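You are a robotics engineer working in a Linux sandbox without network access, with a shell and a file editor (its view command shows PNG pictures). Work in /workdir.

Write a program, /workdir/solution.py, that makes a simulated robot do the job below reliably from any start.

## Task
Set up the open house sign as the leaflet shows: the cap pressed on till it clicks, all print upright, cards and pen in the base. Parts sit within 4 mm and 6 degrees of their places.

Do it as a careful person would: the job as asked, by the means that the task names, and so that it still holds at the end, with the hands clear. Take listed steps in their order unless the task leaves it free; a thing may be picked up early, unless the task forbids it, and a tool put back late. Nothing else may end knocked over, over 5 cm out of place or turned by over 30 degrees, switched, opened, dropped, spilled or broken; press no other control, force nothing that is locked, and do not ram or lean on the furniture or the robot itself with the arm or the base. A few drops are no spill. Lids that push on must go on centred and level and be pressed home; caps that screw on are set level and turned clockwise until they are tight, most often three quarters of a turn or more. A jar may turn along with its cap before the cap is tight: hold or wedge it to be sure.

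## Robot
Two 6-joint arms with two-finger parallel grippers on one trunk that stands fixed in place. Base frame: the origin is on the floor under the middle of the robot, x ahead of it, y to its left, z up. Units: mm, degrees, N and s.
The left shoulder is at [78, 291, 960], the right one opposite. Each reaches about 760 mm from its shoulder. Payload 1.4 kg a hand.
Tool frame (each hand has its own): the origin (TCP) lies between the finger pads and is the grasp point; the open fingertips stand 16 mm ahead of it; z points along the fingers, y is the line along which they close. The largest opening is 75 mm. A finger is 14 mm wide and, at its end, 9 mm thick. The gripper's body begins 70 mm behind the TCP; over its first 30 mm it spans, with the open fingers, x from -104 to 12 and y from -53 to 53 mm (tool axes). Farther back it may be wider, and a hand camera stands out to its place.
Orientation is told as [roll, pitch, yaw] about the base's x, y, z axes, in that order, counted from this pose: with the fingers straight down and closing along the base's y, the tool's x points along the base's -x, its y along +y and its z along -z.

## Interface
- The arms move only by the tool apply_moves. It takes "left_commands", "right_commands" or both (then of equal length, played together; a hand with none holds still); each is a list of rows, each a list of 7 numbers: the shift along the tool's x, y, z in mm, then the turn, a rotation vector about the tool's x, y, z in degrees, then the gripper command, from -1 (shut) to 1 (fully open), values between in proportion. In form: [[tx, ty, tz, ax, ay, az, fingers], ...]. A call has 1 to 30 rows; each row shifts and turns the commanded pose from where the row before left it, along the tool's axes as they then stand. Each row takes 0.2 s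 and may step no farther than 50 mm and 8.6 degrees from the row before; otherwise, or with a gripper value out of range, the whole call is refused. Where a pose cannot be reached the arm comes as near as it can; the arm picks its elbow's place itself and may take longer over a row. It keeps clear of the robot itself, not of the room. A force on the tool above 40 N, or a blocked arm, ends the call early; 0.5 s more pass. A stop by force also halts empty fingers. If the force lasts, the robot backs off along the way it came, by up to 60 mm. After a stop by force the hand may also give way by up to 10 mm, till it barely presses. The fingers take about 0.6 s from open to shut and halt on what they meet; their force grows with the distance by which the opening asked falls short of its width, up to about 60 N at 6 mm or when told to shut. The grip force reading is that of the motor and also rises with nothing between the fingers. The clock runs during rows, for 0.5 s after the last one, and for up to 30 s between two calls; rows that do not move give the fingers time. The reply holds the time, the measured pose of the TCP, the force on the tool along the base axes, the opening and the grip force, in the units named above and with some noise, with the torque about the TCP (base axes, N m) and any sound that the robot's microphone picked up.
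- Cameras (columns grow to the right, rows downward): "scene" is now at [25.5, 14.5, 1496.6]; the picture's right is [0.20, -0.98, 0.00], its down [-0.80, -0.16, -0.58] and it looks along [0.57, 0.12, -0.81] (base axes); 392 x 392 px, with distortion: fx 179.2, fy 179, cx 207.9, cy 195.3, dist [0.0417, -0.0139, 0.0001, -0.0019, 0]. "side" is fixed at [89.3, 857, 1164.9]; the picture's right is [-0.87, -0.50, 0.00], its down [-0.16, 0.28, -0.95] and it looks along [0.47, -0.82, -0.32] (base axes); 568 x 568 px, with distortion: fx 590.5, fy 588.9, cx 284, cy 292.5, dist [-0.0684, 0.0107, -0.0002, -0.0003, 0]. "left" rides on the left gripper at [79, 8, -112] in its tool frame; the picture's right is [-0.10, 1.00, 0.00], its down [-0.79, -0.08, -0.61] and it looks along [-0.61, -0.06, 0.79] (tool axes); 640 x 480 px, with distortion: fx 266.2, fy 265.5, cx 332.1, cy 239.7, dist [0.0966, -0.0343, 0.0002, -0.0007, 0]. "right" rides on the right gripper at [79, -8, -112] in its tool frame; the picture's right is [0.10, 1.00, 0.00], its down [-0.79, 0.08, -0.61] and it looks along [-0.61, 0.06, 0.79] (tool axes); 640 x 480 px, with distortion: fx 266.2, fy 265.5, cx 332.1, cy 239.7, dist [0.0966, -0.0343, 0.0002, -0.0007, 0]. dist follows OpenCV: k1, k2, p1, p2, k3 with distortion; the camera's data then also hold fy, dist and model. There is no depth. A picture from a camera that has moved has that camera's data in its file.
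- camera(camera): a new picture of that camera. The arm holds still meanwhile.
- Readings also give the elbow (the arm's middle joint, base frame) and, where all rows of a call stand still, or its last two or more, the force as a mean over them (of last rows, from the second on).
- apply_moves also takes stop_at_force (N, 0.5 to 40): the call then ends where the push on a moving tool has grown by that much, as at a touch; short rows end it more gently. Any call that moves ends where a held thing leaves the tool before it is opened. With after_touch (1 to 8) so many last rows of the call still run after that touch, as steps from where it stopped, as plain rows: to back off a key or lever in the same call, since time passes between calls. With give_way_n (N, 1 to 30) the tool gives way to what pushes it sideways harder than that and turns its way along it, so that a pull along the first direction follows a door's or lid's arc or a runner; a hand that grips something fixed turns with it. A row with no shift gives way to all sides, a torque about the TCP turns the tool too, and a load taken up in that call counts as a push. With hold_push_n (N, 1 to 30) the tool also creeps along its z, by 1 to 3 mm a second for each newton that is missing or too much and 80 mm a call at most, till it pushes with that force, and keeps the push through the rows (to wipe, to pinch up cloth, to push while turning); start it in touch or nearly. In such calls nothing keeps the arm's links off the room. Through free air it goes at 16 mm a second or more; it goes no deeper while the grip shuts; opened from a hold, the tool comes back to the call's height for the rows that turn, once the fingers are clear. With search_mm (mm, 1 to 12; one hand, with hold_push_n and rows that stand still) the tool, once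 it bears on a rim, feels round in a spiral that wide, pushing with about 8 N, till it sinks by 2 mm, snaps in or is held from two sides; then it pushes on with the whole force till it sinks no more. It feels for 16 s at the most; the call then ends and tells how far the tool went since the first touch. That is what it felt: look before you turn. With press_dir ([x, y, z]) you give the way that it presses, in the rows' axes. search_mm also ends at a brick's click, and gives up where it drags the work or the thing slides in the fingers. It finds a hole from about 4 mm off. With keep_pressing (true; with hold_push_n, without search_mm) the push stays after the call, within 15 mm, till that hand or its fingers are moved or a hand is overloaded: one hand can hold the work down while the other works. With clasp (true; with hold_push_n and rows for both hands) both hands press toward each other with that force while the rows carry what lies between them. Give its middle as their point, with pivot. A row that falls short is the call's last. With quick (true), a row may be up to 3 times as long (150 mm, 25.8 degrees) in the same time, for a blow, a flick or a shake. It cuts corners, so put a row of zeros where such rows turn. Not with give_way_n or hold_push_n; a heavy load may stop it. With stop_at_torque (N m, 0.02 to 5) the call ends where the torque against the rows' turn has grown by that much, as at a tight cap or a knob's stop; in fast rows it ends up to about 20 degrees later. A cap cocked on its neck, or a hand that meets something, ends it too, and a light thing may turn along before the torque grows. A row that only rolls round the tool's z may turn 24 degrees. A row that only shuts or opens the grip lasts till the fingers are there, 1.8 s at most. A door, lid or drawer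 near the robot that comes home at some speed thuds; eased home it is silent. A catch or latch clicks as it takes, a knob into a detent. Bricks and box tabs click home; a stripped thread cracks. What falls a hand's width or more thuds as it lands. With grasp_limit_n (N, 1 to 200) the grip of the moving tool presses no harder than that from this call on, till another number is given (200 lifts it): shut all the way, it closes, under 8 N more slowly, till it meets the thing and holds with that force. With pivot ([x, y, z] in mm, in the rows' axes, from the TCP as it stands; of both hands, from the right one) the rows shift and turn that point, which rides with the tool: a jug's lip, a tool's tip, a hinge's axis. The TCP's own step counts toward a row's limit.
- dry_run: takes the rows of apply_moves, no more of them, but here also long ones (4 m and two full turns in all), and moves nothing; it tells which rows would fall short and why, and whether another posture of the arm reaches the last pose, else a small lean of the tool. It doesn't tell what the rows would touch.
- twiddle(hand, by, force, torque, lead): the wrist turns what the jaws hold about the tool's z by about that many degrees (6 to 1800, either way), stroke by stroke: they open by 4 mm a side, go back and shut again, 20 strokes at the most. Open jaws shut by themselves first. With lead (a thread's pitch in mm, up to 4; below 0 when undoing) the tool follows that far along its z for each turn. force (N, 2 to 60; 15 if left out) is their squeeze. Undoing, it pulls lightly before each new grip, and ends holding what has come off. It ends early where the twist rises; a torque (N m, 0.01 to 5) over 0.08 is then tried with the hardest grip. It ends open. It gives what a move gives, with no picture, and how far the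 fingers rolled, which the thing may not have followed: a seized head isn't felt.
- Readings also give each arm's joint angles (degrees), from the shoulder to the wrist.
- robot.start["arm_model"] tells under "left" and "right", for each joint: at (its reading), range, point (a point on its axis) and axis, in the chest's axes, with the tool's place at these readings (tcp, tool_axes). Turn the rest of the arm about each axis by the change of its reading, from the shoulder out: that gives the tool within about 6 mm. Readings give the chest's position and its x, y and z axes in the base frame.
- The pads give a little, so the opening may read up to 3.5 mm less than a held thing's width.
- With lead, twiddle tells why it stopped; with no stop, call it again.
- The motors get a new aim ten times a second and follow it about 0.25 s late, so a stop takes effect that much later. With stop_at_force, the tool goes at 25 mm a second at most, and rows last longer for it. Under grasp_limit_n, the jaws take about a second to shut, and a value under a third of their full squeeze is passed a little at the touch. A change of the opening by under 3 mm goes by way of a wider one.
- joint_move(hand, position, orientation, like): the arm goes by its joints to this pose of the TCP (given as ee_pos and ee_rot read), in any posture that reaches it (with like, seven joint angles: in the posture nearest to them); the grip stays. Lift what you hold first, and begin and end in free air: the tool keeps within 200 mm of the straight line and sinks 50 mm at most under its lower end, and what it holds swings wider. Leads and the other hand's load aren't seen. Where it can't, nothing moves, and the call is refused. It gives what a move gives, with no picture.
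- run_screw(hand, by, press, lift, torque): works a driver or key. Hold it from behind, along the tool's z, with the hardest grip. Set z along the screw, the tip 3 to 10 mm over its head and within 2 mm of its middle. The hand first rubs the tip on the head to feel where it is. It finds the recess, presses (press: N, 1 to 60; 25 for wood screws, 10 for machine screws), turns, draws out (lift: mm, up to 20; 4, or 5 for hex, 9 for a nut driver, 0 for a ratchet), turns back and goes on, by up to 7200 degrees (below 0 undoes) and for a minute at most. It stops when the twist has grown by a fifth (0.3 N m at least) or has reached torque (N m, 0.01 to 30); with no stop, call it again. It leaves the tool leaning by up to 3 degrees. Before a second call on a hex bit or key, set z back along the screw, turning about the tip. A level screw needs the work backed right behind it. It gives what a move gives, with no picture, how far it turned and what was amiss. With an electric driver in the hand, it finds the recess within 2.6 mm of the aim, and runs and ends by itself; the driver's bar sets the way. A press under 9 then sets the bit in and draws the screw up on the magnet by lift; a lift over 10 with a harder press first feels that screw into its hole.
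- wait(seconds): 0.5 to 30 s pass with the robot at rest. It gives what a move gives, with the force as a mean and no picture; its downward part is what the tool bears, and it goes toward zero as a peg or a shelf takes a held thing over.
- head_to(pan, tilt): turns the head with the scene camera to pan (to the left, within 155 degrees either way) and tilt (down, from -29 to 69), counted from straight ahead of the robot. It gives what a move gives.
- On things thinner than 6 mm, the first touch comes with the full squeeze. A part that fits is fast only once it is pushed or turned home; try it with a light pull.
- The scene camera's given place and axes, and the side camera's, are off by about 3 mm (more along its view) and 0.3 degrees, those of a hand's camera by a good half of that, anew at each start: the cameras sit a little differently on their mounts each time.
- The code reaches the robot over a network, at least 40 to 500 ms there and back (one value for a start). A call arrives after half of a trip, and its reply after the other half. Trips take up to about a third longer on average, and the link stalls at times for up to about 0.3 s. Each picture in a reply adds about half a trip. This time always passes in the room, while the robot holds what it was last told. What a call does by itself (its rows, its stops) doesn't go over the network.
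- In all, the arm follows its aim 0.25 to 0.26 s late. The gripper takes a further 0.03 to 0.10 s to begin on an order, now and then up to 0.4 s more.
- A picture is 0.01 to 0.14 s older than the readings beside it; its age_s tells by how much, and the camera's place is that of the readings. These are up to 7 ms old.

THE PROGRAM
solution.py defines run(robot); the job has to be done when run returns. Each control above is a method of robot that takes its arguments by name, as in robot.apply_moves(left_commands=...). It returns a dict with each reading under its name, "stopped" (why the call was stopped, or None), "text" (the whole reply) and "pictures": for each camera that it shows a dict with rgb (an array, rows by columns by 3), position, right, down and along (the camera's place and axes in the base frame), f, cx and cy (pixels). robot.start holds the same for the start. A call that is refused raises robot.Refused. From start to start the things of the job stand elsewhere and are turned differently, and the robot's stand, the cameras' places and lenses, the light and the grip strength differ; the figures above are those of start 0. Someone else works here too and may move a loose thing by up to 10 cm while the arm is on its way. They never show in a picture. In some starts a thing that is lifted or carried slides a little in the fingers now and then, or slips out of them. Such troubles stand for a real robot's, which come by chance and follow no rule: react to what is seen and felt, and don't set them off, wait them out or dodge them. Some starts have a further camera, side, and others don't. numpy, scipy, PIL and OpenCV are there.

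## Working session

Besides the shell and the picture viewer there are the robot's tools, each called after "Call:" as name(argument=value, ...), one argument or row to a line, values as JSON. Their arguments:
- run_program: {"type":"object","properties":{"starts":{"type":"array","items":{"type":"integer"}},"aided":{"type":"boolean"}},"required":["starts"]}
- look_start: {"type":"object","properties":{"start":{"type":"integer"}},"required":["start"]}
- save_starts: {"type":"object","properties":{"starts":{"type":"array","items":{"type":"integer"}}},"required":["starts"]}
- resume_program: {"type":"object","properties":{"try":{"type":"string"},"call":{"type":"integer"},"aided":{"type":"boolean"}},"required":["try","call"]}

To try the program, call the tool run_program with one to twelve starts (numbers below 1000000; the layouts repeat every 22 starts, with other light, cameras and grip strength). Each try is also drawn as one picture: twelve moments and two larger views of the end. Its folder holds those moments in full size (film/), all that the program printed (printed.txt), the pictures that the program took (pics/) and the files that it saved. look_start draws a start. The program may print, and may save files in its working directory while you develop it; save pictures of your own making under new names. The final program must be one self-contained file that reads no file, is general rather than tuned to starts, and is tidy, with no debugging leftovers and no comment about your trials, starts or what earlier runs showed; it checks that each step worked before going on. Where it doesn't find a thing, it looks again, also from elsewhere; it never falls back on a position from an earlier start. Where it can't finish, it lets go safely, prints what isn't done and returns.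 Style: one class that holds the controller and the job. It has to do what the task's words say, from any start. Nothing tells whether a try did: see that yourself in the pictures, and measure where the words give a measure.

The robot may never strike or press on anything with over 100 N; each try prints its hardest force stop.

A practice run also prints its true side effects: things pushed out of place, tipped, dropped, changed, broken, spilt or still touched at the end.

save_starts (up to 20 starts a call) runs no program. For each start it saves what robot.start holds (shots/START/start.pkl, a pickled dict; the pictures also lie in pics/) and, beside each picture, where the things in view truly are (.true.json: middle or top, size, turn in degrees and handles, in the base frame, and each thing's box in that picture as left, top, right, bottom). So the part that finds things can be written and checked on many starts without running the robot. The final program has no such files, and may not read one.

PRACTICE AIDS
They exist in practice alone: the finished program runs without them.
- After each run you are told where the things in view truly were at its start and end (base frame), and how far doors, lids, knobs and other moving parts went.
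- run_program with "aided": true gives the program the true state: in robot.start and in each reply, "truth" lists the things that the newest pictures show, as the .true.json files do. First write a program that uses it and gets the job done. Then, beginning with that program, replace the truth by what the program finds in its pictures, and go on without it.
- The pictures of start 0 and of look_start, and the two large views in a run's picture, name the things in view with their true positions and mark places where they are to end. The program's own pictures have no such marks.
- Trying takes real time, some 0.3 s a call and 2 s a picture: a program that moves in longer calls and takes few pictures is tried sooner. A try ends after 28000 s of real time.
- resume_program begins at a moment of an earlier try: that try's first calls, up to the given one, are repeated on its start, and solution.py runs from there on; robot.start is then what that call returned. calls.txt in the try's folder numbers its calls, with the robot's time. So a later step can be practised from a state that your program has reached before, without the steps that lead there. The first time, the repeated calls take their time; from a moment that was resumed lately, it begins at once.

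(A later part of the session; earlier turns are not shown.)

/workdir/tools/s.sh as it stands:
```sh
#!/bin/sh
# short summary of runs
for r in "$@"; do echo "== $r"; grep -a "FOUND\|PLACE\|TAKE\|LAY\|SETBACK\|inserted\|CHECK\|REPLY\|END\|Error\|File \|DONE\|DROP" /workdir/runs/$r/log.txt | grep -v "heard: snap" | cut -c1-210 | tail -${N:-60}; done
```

```bash
cd /workdir; cat src/g_work.py
```

```text
    # ------------------------------------------------------------ watching the work

    def lookouts(self, hand, point, offsets, others=None):
        """Of camera poses at these offsets from the point, those in free reach; the fingers leave the point in view."""
        count = len(offsets)
        ray = np.c_[self.rng.uniform((-.5, -.55), (.5, -.1), (count, 2)), np.ones(count)]
        lenses = frame(point + offsets, -offsets, self.rng.normal(size=(count, 3))) @ inverse(frame(0 * Z, ray, X))
        q, room = self.joints_for(hand, lenses @ inverse(self.cameras[hand]['mount']))
        usable = np.flatnonzero(room > 5)[:700]
        usable = usable[self.clearance(hand, q[usable], others) > 28]
        return lenses[usable], q[usable], abs(q[usable] - self.q[hand]) @ SWEEP

    def go_to_one(self, hand, goals):
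        """Goes to the first of these joint angles to which there is a free way. Returns whether there was one."""
        way = next(filter(None, (self.route(hand, q) for q in goals)), [])
        with contextlib.suppress(Setback):
            for via in way:
                self.glide(hand, via)
        return bool(way)

    def overlook(self, hand, point, slant):
        """Takes this hand to where it looks down on a point of the table, from so far beside it. Returns whether it did."""
        offsets = slant + self.rng.normal(size=(12000, 3)) * (70, 70, 45) + 350 * Z
        lenses, q, way = self.lookouts(hand, point, offsets)
        local = carry(inverse(lenses), point)
        cost = (np.linalg.norm(lenses[:, :3, 3] - point - slant - 350 * Z, axis=1) + way / 3
                + 300 * np.linalg.norm(local[:, :2] / local[:, 2:] - (0, -.35), axis=1) + 100 * lenses[:, :3, 1] @ unit(slant))
        return self.go_to_one(hand, q[np.argsort(cost)[:4]])

    def watch(self, hand, name, other, point, others):
        """Takes this free hand to where it best sees how two things lie to each other, clear of the other arm at others."""
        picture, self.opening[hand] = self.cameras[hand], OPEN
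        offsets = unit(self.rng.normal(size=(6000, 3))) * np.exp(self.rng.uniform(4.8, 6.1, (6000, 1)))
        offsets[:, 2] = abs(offsets[:, 2])
        lenses, q, way = self.lookouts(hand, point, offsets, others)
        distance = np.linalg.norm(lenses[:, :3, 3] - point, axis=1)
        firmness, found = np.linalg.inv(self.doubt(name, other, point) + 1e-9 * np.eye(6)), []
        for i in np.argsort(distance + .7 * way + self.rng.uniform(0, 160, len(way)))[:60]:
            noise = 0
            for each in (name, other):
                pose, blinds = self.where(each), self.blinds(each, **{hand: lenses[i] @ inverse(picture['mount'])})
                samples = edge_samples(picture, lenses[i], SHAPES[each], pose, blinds)
                slope = np.einsum('ni,nik->nk', samples.normal, samples.slope) @ adjoint(inverse(pose) @ shift(point))
                noise = noise + np.linalg.inv(slope.T * trust(samples) @ slope + np.diag(spread(30, 30) ** -2))
            found.append((self.vagueness(name, np.linalg.inv(firmness + np.linalg.inv(noise))) * (1 + way[i] / 1000), i))
        self.go_to_one(hand, [q[i] for _, i in sorted(found)[:4]])

    def may_have_slid(self, name, share=1.):
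        hand = self.held_by[name]
        angles = (5, 8, 5) if name == 'panel' else (.7, 5, .7)
        self.loosen([name], self.tool(hand) @ shift(8 * Z), spread((3, .2, 3), angles) * share)

    def may_have_moved(self, name, share=1.):
        if name in self.held_by:
            self.may_have_slid(name, share)
        elif name in self.sign:
            self.loosen(self.sign, self.middle('base'), spread((2, 2, .1), (.05, .05, 1)) * share)
            self.may_have_rocked(share)
        else:
            self.loosen([name], self.middle(name), spread((4, 4, .2), (.2, .2, 2)) * share)

    def may_have_rocked(self, share=1.):
        """Each part of the sign has some play in its join, and takes along those that it bears."""
        for name in self.sign[1:]:
            about = self.where(name) @ shift(JOINS[name].mouth + 12 * Z * (name != 'panel'))
            self.loosen(self.with_borne(name), about, spread(.2, JOINS[name].play) * share)

    # ------------------------------------------------------------ handling

    def grips_it(self, hand, name, grasp):
        """Whether the fingers' opening is that of this grasp."""
        return self.width[hand] > .5 and -4.5 < self.width[hand] - GRASPS[name].width[grasp] < 2.5

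    def confirm(self, name, *cameras):
        """Makes sure by sight of where a part is; if it has shifted, it is sought round there."""
        for share in (0, 3):
            self.may_have_moved(name, share)
            qualities = [self.look(camera, name)['quality'][name] for camera in cameras]
            if max(qualities) > GOOD_FIT or max(qualities) == 0:
                return
        raise Setback('it is not where it was')

    def take(self, name, hand, grasp):
        """Grips a part that lies somewhere or is in the other hand, and frees it."""
        grasps, giver = GRASPS[name], self.held_by.get(name)

        def goal(back):
            return self.where(name) @ (grasps.grip if giver else grasps.reach)[grasp] @ shift(-back * Z)

        self.opening[hand] = grasps.opening[grasp]
        self.travel(hand, self.joints_for(hand, goal(40), True)[0])
        self.may_have_moved(name)
        for back in (20, 0):
            self.confirm(name, *filter(None, (hand, giver)))
            self.slide(hand, goal(back), 5)
        self.look(hand, name)
        self.settle(hand, goal(0), 12 * Z, (goal(0), spread(2, 5)), -goal(0)[:3, 2])
        if self.gap(*placed_balls(goal(0), self.opening[hand]), {}) < 3:     # the fingertips feel for the table
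            self.slide(hand, shift(-5 * Z) @ self.tool(hand), 2, learn=False)
        elif (inverse(goal(0)) @ self.tool(hand))[2, 3] < -4:
            self.slide(hand, goal(40))
            raise Setback('the fingers do not get round it')
        stood, seen = self.where(name), twist_of(inverse(goal(0)) @ self.tool(hand))
        self.grip(hand, 0)
        if not self.grips_it(hand, name, grasp):
            self.grip(hand, grasps.opening[grasp])
            self.slide(hand, goal(40))
            raise Setback('the grip missed')
        if giver:
            self.grip(giver, grasps.opening[self.grasp])
        self.grasp = grasp
        self.put(name, inverse(grasps.grip[grasp] @ motion(seen * (1, 0, 1, 0, 1, 0))), spread(.5, 1), hand)
        self.may_have_slid(name, .6)
        if giver:
            self.slide(giver, self.tool(giver) @ shift(-40 * Z))
        else:
            lifted = shift(45 * Z) @ self.tool(hand)
            if name == 'strip' and stood[2, 2] > .9:
                self.draw_out(hand, stood)
            self.slide(hand, lifted, 5)
        self.confirm(name, hand)

    def draw_out(self, hand, stood):
        """Frees the strip from its holder's narrow slot, in which it jams unless it is upright.

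        Where the arm cannot hold it upright, it draws the holder a little nearer.
        """
        drags = shift(np.outer(range(0, 36, 5), unit((SHOULDER[hand] - stood[:3, 3]) * (1, 1, 0))))
        in_slot = STANDS['strip'][1]
        for lean in (-1.5, -5, 2, -8):
            upright = stood @ turn(X, lean) @ inverse(self.pose['strip'])
            room = self.joints_for(hand, shift(24 * Z) @ drags @ upright)[1]
            drag = drags[np.minimum(room, 1).argmax()]
            self.slide(hand, drag @ upright, 3, learn=False)
            self.slide(hand, shift(24 * Z) @ drag @ upright, 3, learn=False)
            self.put('holder', drag @ stood @ in_slot, 0)
            picture = self.look(hand, 'strip')
            fits = [align(picture, self.lens(picture), SHAPES['holder'], pose, np.diag(spread(4, 3) ** 2),
                          self.blinds('holder'), self.rng)
                    for pose in (self.pose['holder'], self.where('strip') @ in_slot)]
            fit = max(fits, key=lambda fit: fit.quality if fit else 0)
            fit and self.note_track('holder', (fit.quality, carry(fit.pose, -28 * Y)[2] - TABLE, lean, np.linalg.norm(drag[:3, 3])))
            if not fit or fit.quality < GOOD_FIT or (fit.pose @ inverse(in_slot))[2, 3] < stood[2, 3] + 10:
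                return
        self.slide(hand, drag @ upright, 3, learn=False)
        self.release('strip', drag @ stood, spread(3, 2))
        raise Setback('it sticks in its holder')

    def release(self, name, pose, sigma):
        """Opens the fingers and draws them back; the part stays at the pose."""
        hand = self.held_by[name]
        self.grip(hand, GRASPS[name].opening[self.grasp])
        self.put(name, pose, sigma)
        self.slide(hand, self.tool(hand) @ shift(-40 * Z), 5)

    def carry_to(self, name, pose):
        hand = self.held_by[name]
        self.travel(hand, self.joints_for(hand, pose @ inverse(self.pose[name]), True)[0])
        self.may_have_slid(name)
        self.confirm(name, hand)

    def lay(self, name, pose):
        """Sets the held part down on the table."""
        hand = self.held_by[name]
        self.carry_to(name, shift(45 * Z) @ pose)
        self.slide(hand, shift(12 * Z) @ pose @ inverse(self.pose[name]), 4, learn=False)
        with contextlib.suppress(Setback):     # meeting the table may stop the move
            self.slide(hand, shift(-3 * Z) @ pose @ inverse(self.pose[name]), 4, learn=False)
        self.release(name, level(name, self.where(name), pose), spread((3, 3, .2), (.05, .05, 2)))
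        self.look(hand, name)

    def drag(self, name, hand, press, way):
        """Draws a flat part along a way over the table, with two fingertips pressed on it."""
        grip, self.opening[hand] = PRESSES[name].grip[press], PRESSES[name].opening[press]
        self.travel(hand, self.joints_for(hand, shift(30 * Z) @ self.pose[name] @ grip, True)[0])
        self.confirm(name, hand)
        self.slide(hand, self.pose[name] @ grip, 4)
        q = self.joints_for(hand, shift(-4 * Z) @ way @ grip, True)[0]
        path = np.vstack([q[:1]] * 4 + [np.linspace(a, b, 6)[1:] for a, b in zip(q, q[1:])])
        self.drive(hand, path, learn=False, extra=self.force_aim(hand, self.tool(hand)[:3, 3], -5 * Z))
        self.put(name, way[-1], spread(8, 4))
        self.slide(hand, shift(60 * Z) @ way[-1] @ grip, 5)
        self.opening[hand] = OPEN
        self.find_again(name, [self.look(hand)] + self.look_over(carry(way[-2], SHAPES[name].centre), [hand]))

    def offset(self, name, pose):
        """Where the part's mouth is, seen from this pose of it in its join: along the way out, and across it."""
        join = JOINS[name]
        miss = carry(inverse(self.where(join.on)) @ self.where(name), join.mouth) - carry(pose, join.mouth)
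        return miss @ join.out, miss - (miss @ join.out) * join.out

    def insert(self, name):
        """Brings the held part over its place, aligns it by sight and pushes it home."""
        hand, join = self.held_by[name], JOINS[name]
        helper = OTHER[hand]
        self.relabel(name, inverse(join.turns[self.joining(name, self.things())[hand][:, self.grasp].argmin()]))

        def pose_at(out):
            return self.where(join.on) @ shift(join.out * out) @ join.let_go

        def tool_at(out):
            return pose_at(out) @ inverse(self.pose[name])

        self.may_have_moved(join.on)
        self.carry_to(name, pose_at(join.depth + 20))
        way = self.joints_for(hand, np.array([tool_at(join.depth + 20), tool_at(0), tool_at(0) @ shift(-40 * Z)]))[0]
        for _ in range(3):
            point = carry(pose_at(join.depth), join.mouth)
            self.watch(helper, name, join.on, point, list(way))
            self.compare(name, helper)
            doubt = self.vagueness(name, self.doubt(name, join.on, point))
            if doubt < 2.5:
                self.slide(hand, tool_at(join.depth + 7), 5)
            if doubt < .65:
                break
        if doubt > 2.5:
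            raise Setback('its place is not to be seen')
        entered = False
        for _ in range(5):
            for _ in range(0 if entered else 3):
                self.compare(name, hand, helper)
                target = self.target(name, join.depth + 3)
                if np.linalg.norm(self.miss(hand, *target[:3])[0]) < 1.2:
                    break
                self.settle(hand, *target)
            self.push_home(name)
            self.may_have_moved(join.on, .5)
            self.may_have_slid(name, .5)
            self.compare(name, hand, helper)
            along, across = self.offset(name, join.let_go)
            in_line = np.linalg.norm(across) < (10 if join.on == 'base' else 4.5)
            if self.clicked or along < join.enough and in_line:
                break
            entered = in_line and along < join.depth - 6 and not entered
            if not entered:
                self.slide(hand, tool_at(join.depth + 7), 4, learn=False)
                self.may_have_moved(join.on, .5)
        else:
            self.slide(hand, tool_at(join.depth + 25), 5)
            raise Setback('it does not go in')
        self.release(name, self.where(join.on) @ join.seat, spread(1.5, 1.5))
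        self.sign.append(name)
        self.may_have_rocked()
        if not any([self.sees(camera, name) for camera in (hand, helper)]):
            self.check(name)

    def compare(self, name, *cameras):
        """Looks at the held part and at its place. If the sign leans, the arm is pushing it, and draws back."""
        hand, join = self.held_by[name], JOINS[name]
        for camera in cameras:
            self.look(camera, join.on, name)
        if self.where(join.on)[2, 2] < np.cos(np.radians(5.5)):
            self.blame[name, hand][self.grasp] += BLAME
            free = self.target(name, join.depth + 20)[0]
            self.accept('base', Record(pose=self.pose['base'], rest=UPRIGHT), [])
            self.slide(hand, free, 4, learn=False)
            self.slide(hand, free @ shift(-30 * Z), 4)
            raise Setback('the sign leans')

    def check(self, name):
        """Makes sure that a part of the sign sits in its place."""
        if not self.shows(name):
            raise Setback('it is not in its place')

    def target(self, name, out):
        """What nudge needs to bring the held part to so far out from where it is let go."""
        join = JOINS[name]
        parent = self.where(join.on)
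        return (parent @ shift(join.out * out) @ join.let_go @ inverse(self.pose[name]), carry(self.pose[name], join.mouth),
                (parent, join.tolerance), parent[:3, :3] @ join.out)

    def push_home(self, name):
        """Goes in step by step; where the part sticks, pushes harder and shakes it."""
        hand, join = self.held_by[name], JOINS[name]
        force, along, self.clicked = -1, self.offset(name, join.let_go)[0], False
        while force <= join.push:
            goal, mouth, (about, sigma), out = self.target(name, max(along - 7, -2))
            if force <= 0:
                urgency = np.r_[1 + 2 * (force + 1) * abs(join.out), 1, 1, 1]
                self.nudge(hand, goal, mouth, (about, sigma / urgency), out)
            else:
                angles = np.arange(20) * np.pi / 4
                circle = np.c_[np.cos(angles), np.sin(angles)] * np.sin(angles / 5)[:, None] * 1.5
                shaken = self.joints_for(hand, shift(circle @ frame(0 * Z, out, X)[:3, :2].T) @ goal, True)[0]
                self.drive(hand, np.vstack([self.line(hand, goal, 2), shaken]), learn=False,
                           extra=self.force_aim(hand, carry(self.tool(hand), mouth), -force * out))
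            self.note_push(name, force)
            before, along = along, self.offset(name, join.let_go)[0]
            stuck = before - along < 3
            if self.clicked or name != 'cap' and along < (join.enough - 1 if stuck else 1):
                break
            force = force + (1 if force < 0 else 2) if stuck else -1

    def note_push(self, name, force):
        pass

    def place_base(self):
        """Sets the base where the arms can build the sign on it."""
        for place in self.better_places():
            if not self.held_by:
                starts, ends = self.starting('base'), self.placing('base', place[None])
                self.take('base', *self.first_move('base', starts, {hand: ends[hand][0] for hand in HANDS})[:2])
            self.lay('base', place)
        if self.held_by:
            self.set_aside('base')

    def bring(self, name):
        """Takes a part to its place in the sign, by as many grasps as it takes."""
        for _ in range(8):
            ends = {hand: cost.min(0) for hand, cost in self.joining(name, self.things(name)).items()}
            try:
                hand, grasp, move = self.first_move(name, self.starting(name), ends)
            except NoWay:
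                if name in self.held_by or name not in PRESSES or abs(self.pose[name][2, 1]) < .7:
                    raise
                self.drag(name, *self.best_drag(name, ends))
                continue
            try:
                if name not in self.held_by:
                    self.take(name, hand, grasp)
                elif move is None:
                    return self.insert(name)
                elif move[1] is None:
                    self.lay(name, move[0])
                else:
                    self.carry_to(name, move[0])
                    hand, grasp = OTHER[hand], move[1]
                    self.take(name, hand, grasp)
            except Setback:
                self.blame[name, hand][grasp] += BLAME
                raise
        raise Setback('too many grasps')
```

```bash
cd /workdir; cat src/h_run.py; cat dev/dbg.py
```

```text
    # ------------------------------------------------------------ finding things

    def survey(self):
        """Pictures of the whole table from above, by each free hand in turn."""
        pictures = []
        for hand, spots in (('left', ((360, 180), (560, 180), (560, 450), (360, 480))),
                            ('right', ((360, -170), (560, -130), (540, 110), (370, 110)))):
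            if not self.load_of(hand):
                self.park(OTHER[hand])
                for x, y in spots:
                    if self.overlook(hand, np.array([x, y, TABLE]), -X * (x - 120) / 2):
                        pictures.append(self.look(hand))
        return pictures

    def look_over(self, point, hands):
        """A picture of the table round a point, from a new side, by the first of the hands that gets there."""
        for hand in hands:
            if not self.load_of(hand):
                if np.linalg.norm(self.tool(OTHER[hand])[:2, 3] - point[:2]) < 280:
                    self.park(OTHER[hand])
                slant = unit(SHOULDER[hand] * (1, 1, 0) - point * (1, 1, 0)) * 150
                if self.overlook(hand, np.r_[point[:2], TABLE], carry(turn(Z, self.rng.uniform(-60, 60)), slant)):
                    return [self.look(hand)]
        return []

    def find(self, name, pictures, rests):
        """Searches for a thing, and adds pictures from elsewhere till one match stands out."""
        for attempt in range(7):
            if pictures:
                self.prepare(pictures, *self.with_borne(name), *STANDS.get(name, ())[:1])
                match, rival = self.search(name, pictures, rests, self.area is not None)
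                if match.score > max(FOUND * (1.4 - .2 * min(attempt, 3)), (1.5 - .08 * attempt) * rival.score):
                    return self.accept(name, match, pictures)
            if not pictures or attempt == 3:
                pictures += self.survey()
            else:
                point = carry((match, rival)[attempt % 4 == 1].pose, SHAPES[name].centre)
                pictures += self.look_over(point, HANDS[::1 if (point[1] > 0) == (attempt % 4 != 2) else -1])
        raise Setback('the %s is not to be found' % name)

    def find_everything(self):
        """Ties the cameras together by the base, then finds the other things."""
        self.pose.clear()
        self.start_filter()
        self.read(self.robot.head_to(pan=12, tilt=52))
        pictures = self.survey()
        for hand in HANDS:
            for _ in range(4):
                if self.calibrate(hand, pictures):
                    break
                pictures += self.look_over(self.pose['base'][:3, 3] if self.pose else np.array([480., 140, 0]), [hand])
            else:
                raise Setback('the base is not to be found')
        for hand in HANDS:
            self.park(hand)
        pictures.append(self.look('scene'))
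        for name in list(AS_LAID_OUT)[1:]:
            self.find(name, pictures, RESTS.get(name, [AS_LAID_OUT[name]])[:1])
        self.prepare(pictures)
        self.mark_area()
        self.keep_out = SURROUNDINGS
        self.clutter = [(low, high) for low, high in clutter_boxes(pictures) if ((low + high)[:2] / 2 > self.area[0]).all()]

    def forget(self, name):
        """Gives up what is known of a thing and of those that it bears."""
        for each in self.with_borne(name):
            self.pose.pop(each, None)
            self.held_by.pop(each, None)
        self.sign = [each for each in self.sign if each in self.pose or each == 'base']

    def find_again(self, name, pictures):
        """Searches for a part that is gone; the sign goes along with its base."""
        if name != 'base':
            self.forget(name)
        self.find(name, pictures, RESTS[name])

    def shows(self, name):
        """Goes to look at a part from near by. Returns whether it is where it is thought to be."""
        point = carry(self.where(name), SHAPES[name].centre)
        for hand in sorted(HANDS, key=lambda hand: np.linalg.norm(self.tool(hand)[:3, 3] - point)) * 2:
            self.may_have_moved(name, .5)
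            if not self.load_of(hand):
                self.watch(hand, name, 'base' if name != 'base' else 'leaflet', point, None)
            if self.sees(hand, name):
                return True
        return False

    def take_stock(self):
        """After a setback: sees what the hands still hold, and finds whatever is no longer where it was."""
        for name, hand in list(self.held_by.items()):
            if not self.grips_it(hand, name, self.grasp):
                self.forget(name)
        for hand in HANDS:
            if not self.load_of(hand):
                self.withdraw(hand)
        mishaps = self.mishaps[self.at_hand]
        for name in list(self.held_by):
            if mishaps % (6 if name in STANDS else 3) == 0 or not self.shows(name):
                self.set_aside(name)
        if mishaps % 2 and all(name in self.pose for name in GRASPS) and self.shows('base') and self.shows(self.at_hand):
            return
        pictures = self.survey()
        for name in GRASPS:
            best = max([picture['quality'].get(name, 0) for picture in pictures] + [0])
            suspect = name == self.at_hand and name not in self.sign and name not in self.held_by and best < CLEAR_FIT
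            if name not in self.pose or suspect or best <= GOOD_FIT and (best or name == self.at_hand) and not self.shows(name):
                self.find_again(name, pictures)

    # ------------------------------------------------------------ the job

    def withdraw(self, hand):
        """Opens the hand a little and draws it back, if it is close to something."""
        self.grip(hand, min(self.width[hand] + 12, OPEN))
        tools = np.array([self.tool(hand), self.tool(hand) @ shift(-35 * Z), shift(35 * Z) @ self.tool(hand)])
        q, room = self.joints_for(hand, tools)
        gaps = np.where(room > 0, self.clearance(hand, q), -np.inf)
        if gaps[0] < 15 and gaps.argmax():
            self.slide(hand, tools[gaps.argmax()], 5)

    def set_aside(self, name):
        """Lays a held part on a free spot of the table, in one of its rests or else as it is held; the pen would roll there."""
        as_held = lying(name, shift(-self.where(name)[:3, 3]) @ self.where(name))
        choices = [self.free_places(name, rests, 300) for rests in (RESTS[name][name in STANDS:], [as_held])]
        if name == 'pen':
            choices.insert(0, self.pose['pen rest'] @ inverse(STANDS['pen'][1]) @ JOINS['pen'].turns)
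        for places in choices:
            cost = self.placing(name, places)[self.held_by[name]][:, self.grasp]
            if np.isfinite(cost).any():
                return self.lay(name, places[cost.argmin()])

    def work(self):
        """Does what is still to do."""
        if self.area is None:
            self.find_everything()
        if self.sign == ['base'] and self.held_by.keys() <= {'base'}:
            self.at_hand = 'base'
            self.place_base()
        for name in JOINS:
            if name not in self.sign:
                self.at_hand = name
                self.bring(name)
        for name in JOINS:
            self.at_hand = name
            self.check(name)
        self.at_hand = None

    def run(self):
        self.take_over()
        for attempt in range(16):
            try:
                if attempt and self.area is not None:
                    self.take_stock()
                self.work()
                break
            except (Setback, self.robot.Refused) as setback:
                print('Setback with the %s: %s.' % (self.at_hand, setback))
                self.note_setback(setback)
                self.mishaps[self.at_hand] += 1
        self.finish()

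    def note_setback(self, setback):
        pass

    def finish(self):
        """Lets go of everything, takes the hands aside and tells what is not done."""
        for name in list(self.held_by):
            with contextlib.suppress(Setback, self.robot.Refused):
                self.set_aside(name)
            if name in self.held_by:
                self.forget(name)
        for hand in HANDS:
            with contextlib.suppress(Setback, self.robot.Refused):
                self.withdraw(hand)
                self.park(hand)
        missing = [name for name in JOINS if name not in self.sign or name == self.at_hand]
        print('Not in place: %s.' % ', '.join(missing) if missing else 'The sign is set up.')


def run(robot):
    SignSetter(robot).run()
import sys,pickle,time,os
sys.path.insert(0,'/workdir/dev')
from core import *
import core
np.set_printoptions(precision=1,suppress=True,linewidth=200)
NAMES={'sign base':('base',[0,0,19]),'sign post':('post',[0,0,127.5]),'sign arm':('arm',[82.5,-6,23]),'post cap':('cap',[0,0,18]),'sign panel':('panel',[0,0,69]),'open house strip':('strip',[0,0,21]),'business card pack':('cards',[0,0,25.5]),'pen':('pen',[0,0,67])}
def yaw(M): return np.degrees(np.arctan2(M[1,0],M[0,0]))
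def overlay(s,p,lens=None,sc=1):
    im=cv2.resize(p['rgb'][...,::-1],None,fx=sc,fy=sc,interpolation=cv2.INTER_CUBIC).copy()
    lens=s.lens(p) if lens is None else lens
    for n,M in s.things().items():
        if not len(SHAPES[n].edges): continue
        e=edge_samples(p,lens,SHAPES[n],M,s.blinds(n))
        if not len(e.pixels): continue
        o,c=edge_offsets(p,e,1.5)
        for u,g in zip(e.pixels,(c>0)&(abs(o)<.7)):
            x,y=np.rint((u+.5)*sc-.5).astype(int); im[y,x]=(0,255,0) if g else (255,0,255)
            if sc>1: im[y:y+2,x:x+2]=im[y,x]
    return im[::-1,::-1] if p['camera']!='scene' else im
class Link:
    def __init__(s,r,log): s.r=r;s.n=0;s.log=log;s.start=r.start;s.Refused=getattr(r,'Refused',Exception);s.truth={};s.t=0;s.take(r.start)
    def take(s,x):
        for t in x.get('truth') or []:
            if t['name'] in NAMES: s.truth[NAMES[t['name']][0]]=dict(t,n=s.n)
        s.t=x.get('time_s',s.t)
    def __getattr__(s,k):
        f=getattr(s.r,k)
        def g(**kw):
            s.n+=1;x=f(**kw);s.take(x)
            odd=[l for l in x['text'].split('\n') if 'allow a turn' not in l and not l.split(':')[0].startswith(('left_','right_','time_s','chest','head pan','truth','stops so far')) and l.strip()] if k!='camera' else []
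            if odd or x.get('stopped'): s.log('REPLY',k,x.get('stopped'),[l[:200] for l in odd[:3]],x.get('heard'))
            return x
        return g
class Debug(SignSetter):
    def __init__(s,robot):
        s.file=open('log.txt','w');s.t0=time.time();s.cpu=time.process_time();os.makedirs('ov',exist_ok=True);s.robot=None
        super().__init__(Link(robot,s.log))
    def log(s,*a):
        print('[%d]'%(s.robot.n if s.robot else 0),*a,file=s.file,flush=True)
    def snapshot(s): return {k:v for k,v in s.__dict__.items() if k not in('robot','file','t0','cpu','before','cameras')}|{'cameras':{c:{k:(v if k!='rgb' else np.broadcast_to(np.uint8(0),v.shape)[...,:0]) for k,v in p.items() if k not in('light','colour','distance','maps','known','burnt','solids')} for c,p in s.cameras.items()}}
    def save(s,tag): pickle.dump(s.snapshot(),open('state_%s_%d.pkl'%(tag,s.robot.n),'wb'));s.log('SAVED',tag)
    def load(s,path): s.__dict__.update(pickle.load(open(path,'rb')));s.robot.n=int(path[:-4].split('_')[-1]);s.blame={k:v if len(v)==len(GRASPS[k[0]].cost) else 0*GRASPS[k[0]].cost for k,v in s.blame.items()}
    def retrail(s): s.trail={hand: np.array([[0, -.2, -.2, 0, 0, 0]] * 2) for hand in HANDS}
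    def versus(s,n):
        t=s.robot.truth.get(n)
        if not t or n not in s.pose or t['n']<s.robot.n: return ''
        c=[v[1] for v in NAMES.values() if v[0]==n][0];M=s.where(n)
        return str(carry(M,c)-t['centre'])
    def true_rel(s,n):
        T=s.robot.truth
        if n not in T or 'base' not in T: return ''
        B=true_pose(T['base'])[1];c=[v[1] for v in NAMES.values() if v[0]==n][0];M=np.eye(4);k=n
        while k!='base': M=JOINS[k].seat@M;k=JOINS[k].on
        return 'TRUE %s yaw %d tilt %s'%(carry(inverse(B),T[n]['centre'])-carry(M,c),T[n]['yaw']-T['base']['yaw'],T[n]['tilt'])
    def snap(s,camera):
        s.before=pickle.dumps(s.snapshot_light());p=super().snap(camera)
        pickle.dump((s.before,{k:v for k,v in p.items() if k not in('light','colour','distance','rgb','burnt')}),open('ov/%03d.pkl'%s.robot.n,'wb'))
        cv2.imwrite('ov/%03d_raw.png'%s.robot.n,p['rgb'][...,::-1]);return p
    def snapshot_light(s): return {k:v for k,v in s.snapshot().items() if k not in('before','reply')}
    def look(s,camera,*last):
        p=super().look(camera,*last)
        s.log('look',camera,' '.join('%s %.2f%s'%(n,q,s.versus(n)) for n,q in p['quality'].items() if n in last),'~',' '.join('%s %.2f'%(n[:3],q) for n,q in p['quality'].items() if q and n not in last))
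        if len(last)==2 and last[1] in s.held_by:
            j=JOINS[last[1]];a,c=s.offset(last[1],j.let_go);s.log('   offset %.1f'%a,c,np.degrees(twist_of(inverse(s.where(j.on)@j.let_go)@s.where(last[1]))[3:]),'doubt %.2f'%s.vagueness(last[1],s.doubt(last[1],j.on,carry(s.where(last[1]),j.mouth))))
        return p
    def note_find(s,name,c):
        s.log('find',name,' '.join('%.2f%s(%d,%d,%d)'%(x.score,'p'*(x.rest is None),*carry(x.pose,SHAPES[name].centre)[:2],yaw(x.pose)) for x in sorted(c,key=lambda x:-x.score)[:8]))
    def settle(s,hand,goal,point,tol,away):
        n=s.robot.n;super().settle(hand,goal,point,tol,away)
        if s.robot.n>n: s.log('settle',hand,s.robot.n-n,'miss',s.miss(hand,goal,point,tol)[0])
    def note_push(s,name,force):
        h=s.held_by[name];j=JOINS[name];a,c=s.offset(name,j.let_go)
        s.log('push',name,'F',force,'along %.1f'%a,c,np.degrees(twist_of(inverse(s.where(j.on)@j.let_go)@s.where(name))[3:]),'lag',s.lag(h))
    def take(s,name,hand,grasp):
        s.log('TAKE',name,hand,grasp);super().take(name,hand,grasp)
        s.log('in hand',twist_of(inverse(GRASPS[name].grip[grasp])@inverse(s.pose[name]))/spread(1,1),'width',s.width[hand],'lag',s.lag(hand));s.save('took_'+name)
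    def drag(s,name,hand,press,way):
        c=SHAPES[name].centre;s.log('DRAG',name,hand,press,carry(way[0],c),round(yaw(way[0])),'->',carry(way[-1],c),round(yaw(way[-1])));super().drag(name,hand,press,way);s.log('dragged',carry(s.where(name),c),round(yaw(s.where(name))))
    def lay(s,name,pose):
        s.log('LAY',name,pose[:3,3],round(yaw(pose)));super().lay(name,pose)
    def insert(s,name):
        s.log('INSERT',name);super().insert(name);j=JOINS[name]
        s.log('inserted',name,s.true_rel(name),twist_of(inverse(s.where(j.on)@j.seat)@s.where(name))/spread(1,1))
    def watch(s,hand,name,other,point,others):
        super().watch(hand,name,other,point,others);s.log('watch',hand,'from',(s.tool(hand)@s.cameras[hand]['mount'])[:3,3]-point,'doubt %.2f'%s.vagueness(name,s.doubt(name,other,point)))
    def grip(s,hand,opening):
        super().grip(hand,opening);s.log('grip',hand,opening,'->',s.width[hand],s.reply[hand+'_grasp_force'])
    def route(s,hand,goal,over=False):
        t=time.time();w=super().route(hand,goal,over)
        if w is None or time.time()-t>2: s.log('route',hand,over,w and len(w),'%.1fs'%(time.time()-t))
        return w
    def note_setback(s,e):
        import traceback
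        s.log('SETBACK',s.at_hand,e,[f.name for f in traceback.extract_tb(e.__traceback__)][1:]);s.save('setback')
    def note_track(s,n,Q): s.log('tracked',n,' '.join('%.2f'%q for q in Q))
    def find_everything(s):
        super().find_everything();s.log('FOUND',*[n[:3]+s.versus_any(n) for n in GRASPS],np.array(s.clutter).round().tolist());s.save('found')
    def versus_any(s,n):
        t=s.robot.truth.get(n)
        return str((carry(s.where(n),[v[1] for v in NAMES.values() if v[0]==n][0])-t['centre']).round()) if t else ''
    def better_places(s):
        P=super().better_places();s.log('PLACE',s.where('base')[:2,3],round(yaw(s.where('base'))),'%.0f'%s.outlook(s.where('base')),*[x for p in P for x in ('->',p[:2,3],round(yaw(p)),'%.0f'%s.outlook(p))]);return P
    def place_base(s):
        super().place_base();s.log('DONE base');s.save('done_base')
    def bring(s,name):
        super().bring(name);s.log('DONE',name,'real %.0f sim %.0f'%(time.time()-s.t0,s.robot.t));s.save('done_'+name)
    def check(s,name):
        super().check(name);j=JOINS[name];s.log('CHECK',name,s.true_rel(name),twist_of(inverse(s.where(j.on)@j.seat)@s.where(name))/spread(1,1))
    def end(s): s.log('END real %.0f cpu %.0f sim %.0f'%(time.time()-s.t0,time.process_time()-s.cpu,s.robot.t))
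def true_pose(t):
    n,c=NAMES[t['name']];M=turn(Z,float(t['yaw']))@AS_LAID_OUT[n]
    return n,shift(np.r_[(t['centre']-carry(M,c))[:2],TABLE])@M
def place_by_truth(s,truth):
    for t in truth:
        if t['name'] in NAMES:
            n,M=true_pose(t)
            s.put(n,M,spread((8,8,.8),(1.5,1.5,2)) if n in STANDS else spread((8,8,.2),(.05,.05,2)))
            if n in STANDS: s.pose[STANDS[n][0]]=M@STANDS[n][1]
def go_on(s):
    keep=s.take_over;left=[1]
    def skip():
        if left[0]: left[0]-=1
        else: keep()
    s.take_over=skip;s.run()
Debug.go_on=go_on
_snap=Debug.snapshot
Debug.snapshot=lambda s:{k:v for k,v in _snap(s).items() if k!='take_over'}
class Dropper(Debug):
    """lets each listed part fall once, at a random point of its first carry"""
    DROPS=['post','arm','cap','panel','strip','cards','pen']
    def glide(s,hand,goal):
        name=s.load_of(hand);done=s.__dict__.setdefault('dropped',[])
        s.DROPS=['base','cards','pen',('panel','strip')[int(s.robot.start['left_ee_pos'][0]*10)%2]]
        if name in s.DROPS and name not in done and abs(goal-s.q[hand]).max()>12:
            done.append(name);r=np.random.default_rng(s.robot.n)
            super().glide(hand,s.q[hand]+(goal-s.q[hand])*r.uniform(.1,.7))
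            s.log('DROP',name,carry(s.where(name),SHAPES[name].centre))
            s.grip(hand,min(s.width[hand]+25,OPEN));s.grip(hand,0);s.take_over()
            raise Setback('the held thing left the tool')
        super().glide(hand,goal)

def recover(s,until):
    """resume after a setback; stop when the part is in"""
    again=SignSetter.find_again;Debug.find_again=lambda s,n,P:again(s,n,P) if n!='cap' or until=='cap' else None
    s.unsure=set(HANDS);s.take_over()
    for attempt in range(6):
        try:
            s.take_stock();s.bring(until);return
        except (Setback,s.robot.Refused) as e: s.note_setback(e);s.mishaps[s.at_hand]+=1
Debug.recover=recover
```

```bash
cd /workdir; N=45 sh tools/s.sh 035_start301 035_start307 | cut -c1-190; cat tools/ov.py tools/st.py
```

```text
== 035_start301
[23] FOUND bas[-1.  4.  0.] pos[-2.  4.  0.] arm[-2.  6. -0.] cap[-4.  5.  0.] pan[1. 4. 1.] str[ 1.  3. -2.] car[ 0.  3. -0.] pen[ 2.  2. -1.] [[[444.0, 732.0, 740.0], [516.0, 796.0, 796.0]
[23] PLACE [419.5 222.2] -146 57
[23] DONE base
[23] TAKE post left 74
[44] SETBACK post its place is not to be seen ['work', 'bring', 'bring', 'insert', 'insert']
[61] SETBACK post its place is not to be seen ['work', 'bring', 'bring', 'insert', 'insert']
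[153] SETBACK post it does not go in ['work', 'bring', 'bring', 'insert', 'insert']
[154] LAY post [280.4 634.1 740.1] -165
[169] PLACE [417.5 220.8] -146 54 -> [298.8 329.4] 93 inf -> [382.3 226.4] -35 40
[169] TAKE base left 5
[185] LAY base [298.8 329.4 740. ] 93
[186] DROP base [392.5 235.4 787.7]
[188] SETBACK base the held thing left the tool ['work', 'place_base', 'place_base', 'lay', 'lay', 'carry_to', 'travel', 'glide']
[207] PLACE [396.1 233. ] -162 53
[207] DONE base
[207] TAKE post left 158
[275] inserted post TRUE [ 0.3 -0.2 -0.5] yaw 90 tilt 0 [-0.2  0.   0.3 -0.   0.   0.4]
[275] DONE post real 975 sim 741
[275] TAKE arm left 10
[291] LAY arm [270.4 568.2 740. ] -46
[301] TAKE arm left 21
[359] inserted arm TRUE [ 3.3  0.1 -2. ] yaw 0 tilt 2 [-0.1  0.3 -0.   0.1  0.8 -0.2]
[359] DONE arm real 1145 sim 920
[359] TAKE cap left 32
[409] inserted cap TRUE [ 3.5 -0.2  0. ] yaw 180 tilt 1 [-0.1 -1.2  1.   0.   0.9 -0. ]
[409] DONE cap real 1253 sim 1035
[409] TAKE panel left 5
[452] inserted panel TRUE [ 2.1  3.1 -3.8] yaw 0 tilt 2 [ 1.7 -0.2 -0.  -0.2 -0.1 -0.1]
[452] DONE panel real 1346 sim 1126
[452] TAKE strip right 144
[470] DROP strip [496.8 -53.9 824.5]
[472] SETBACK strip the held thing left the tool ['work', 'bring', 'bring', 'insert', 'insert', 'carry_to', 'travel', 'glide']
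[494] SETBACK strip no way to bring it to its place ['work', 'bring', 'bring', 'first_move']
[522] SETBACK strip no way to bring it to its place ['work', 'bring', 'bring', 'first_move']
[528] SETBACK strip no way to bring it to its place ['work', 'bring', 'bring', 'first_move']
[552] SETBACK strip no way to bring it to its place ['work', 'bring', 'bring', 'first_move']
[559] SETBACK strip no way to bring it to its place ['work', 'bring', 'bring', 'first_move']
[584] SETBACK strip no way to bring it to its place ['work', 'bring', 'bring', 'first_move']
[590] SETBACK strip no way to bring it to its place ['work', 'bring', 'bring', 'first_move']
[614] SETBACK strip no way to bring it to its place ['work', 'bring', 'bring', 'first_move']
[620] SETBACK strip no way to bring it to its place ['work', 'bring', 'bring', 'first_move']
[641] SETBACK strip no way to bring it to its place ['work', 'bring', 'bring', 'first_move']
[648] SETBACK strip no way to bring it to its place ['work', 'bring', 'bring', 'first_move']
[651] END real 1673 cpu 372 sim 1594
== 035_start307
[23] FOUND bas[ 2. -1.  0.] pos[ 3. -0.  0.] arm[ 2.  0. -0.] cap[ 2. -0.  0.] pan[ 3. -1.  1.] str[ 3. -1. -0.] car[ 2. -1. -0.] pen[ 2. -2. -0.] [[[436.0, 700.0, 740.0], [556.0, 796.0, 825
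[23] PLACE [469.3 179.3] 11 60
[23] DONE base
[23] TAKE post left 13
[37] TAKE post right 87
[81] inserted post TRUE [-0.3  0.7 -0.5] yaw -180 tilt 0 [-0.  -0.   0.6  0.  -0.1  0.3]
[81] DONE post real 386 sim 203
[81] TAKE arm left 8
[132] inserted arm TRUE [ 2.5  0.3 -2. ] yaw 0 tilt 2 [-0.1  0.   0.1  0.   0.5 -0.5]
[132] DONE arm real 520 sim 312
[132] TAKE cap left 43
[181] inserted cap TRUE [2.6 0.1 0. ] yaw -90 tilt 1 [-0.2  1.3  1.   0.4 -0.7  0.3]
[181] DONE cap real 645 sim 427
[181] TAKE panel right 7
[221] inserted panel TRUE [ 2.   0.8 -3.8] yaw 0 tilt 2 [ 1.2 -0.1  0.1 -0.4  0.1 -0.3]
[221] DONE panel real 730 sim 504
[221] TAKE strip left 95
[238] SETBACK strip the way is out of reach ['work', 'bring', 'bring', 'take', 'take', 'draw_out', 'slide', 'line']
[245] DROP strip [549.3  -5.6 806. ]
[246] REPLY apply_moves None ["left hand out of reach, approached as far as the arm can: row 1 (row 1: the arm can't take that pose from this posture; short by 0.0 mm and 4.0 degrees)"] None
[248] SETBACK strip the held thing left the tool ['work', 'bring', 'bring', 'insert', 'insert', 'carry_to', 'travel', 'glide']
[270] SETBACK strip no way to bring it to its place ['work', 'bring', 'bring', 'first_move']
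[280] SETBACK strip no way to bring it to its place ['work', 'bring', 'bring', 'first_move']
[301] SETBACK strip no way to bring it to its place ['work', 'bring', 'bring', 'first_move']
[307] SETBACK strip no way to bring it to its place ['work', 'bring', 'bring', 'first_move']
[330] SETBACK strip no way to bring it to its place ['work', 'bring', 'bring', 'first_move']
[336] SETBACK strip no way to bring it to its place ['work', 'bring', 'bring', 'first_move']
[358] SETBACK strip no way to bring it to its place ['work', 'bring', 'bring', 'first_move']
[364] SETBACK strip no way to bring it to its place ['work', 'bring', 'bring', 'first_move']
[387] SETBACK strip no way to bring it to its place ['work', 'bring', 'bring', 'first_move']
[393] SETBACK strip no way to bring it to its place ['work', 'bring', 'bring', 'first_move']
[416] SETBACK strip no way to bring it to its place ['work', 'bring', 'bring', 'first_move']
[422] SETBACK strip no way to bring it to its place ['work', 'bring', 'bring', 'first_move']
[445] SETBACK strip no way to bring it to its place ['work', 'bring', 'bring', 'first_move']
[451] SETBACK strip no way to bring it to its place ['work', 'bring', 'bring', 'first_move']
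[455] END real 1132 cpu 239 sim 1048
import sys;sys.path.insert(0,'/workdir/tools')
from st import *
# ov.py run cols calls... : whole pictures with the model's edges
run,cols=sys.argv[1],int(sys.argv[2]);t=[];W=1280//cols
for n in map(int,sys.argv[3:]):
    s,p=at(run,n)
    for k in GRASPS:
        if k in s.pose: s.track(p,k)
    im=cv2.resize(np.ascontiguousarray(overlay(s,p,sc=2 if cols==1 else 1)),(W,W*3//4),interpolation=cv2.INTER_AREA);cv2.putText(im,'%d %s'%(n,p['camera']),(4,18),0,.6,(0,255,255),2);t.append(im)
while len(t)%cols: t.append(t[0]*0)
cv2.imwrite('/workdir/view/a.png',np.vstack([np.hstack(t[i:i+cols]) for i in range(0,len(t),cols)]))
import os; os.environ['OMP_NUM_THREADS']='1'
import sys,glob;sys.path.insert(0,'/workdir/dev')
from dbg import *
START=pickle.load(open('/workdir/shots/0/start.pkl','rb'))
def at(run,n):
    """state before picture n, with the picture"""
    s=SignSetter(Record(start=START));cams=s.cameras
    b,p=pickle.load(open('/workdir/runs/%s/ov/%03d.pkl'%(run,n),'rb'));s.__dict__.update(pickle.loads(b))
    p['rgb']=cv2.imread('/workdir/runs/%s/ov/%03d_raw.png'%(run,n))[...,::-1].copy();return s,develop(p)
def state(run,n):
    s=SignSetter(Record(start=START));s.__dict__.update(pickle.load(open(glob.glob('/workdir/runs/%s/state_*_%d.pkl'%(run,n))[0],'rb')));return s
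```

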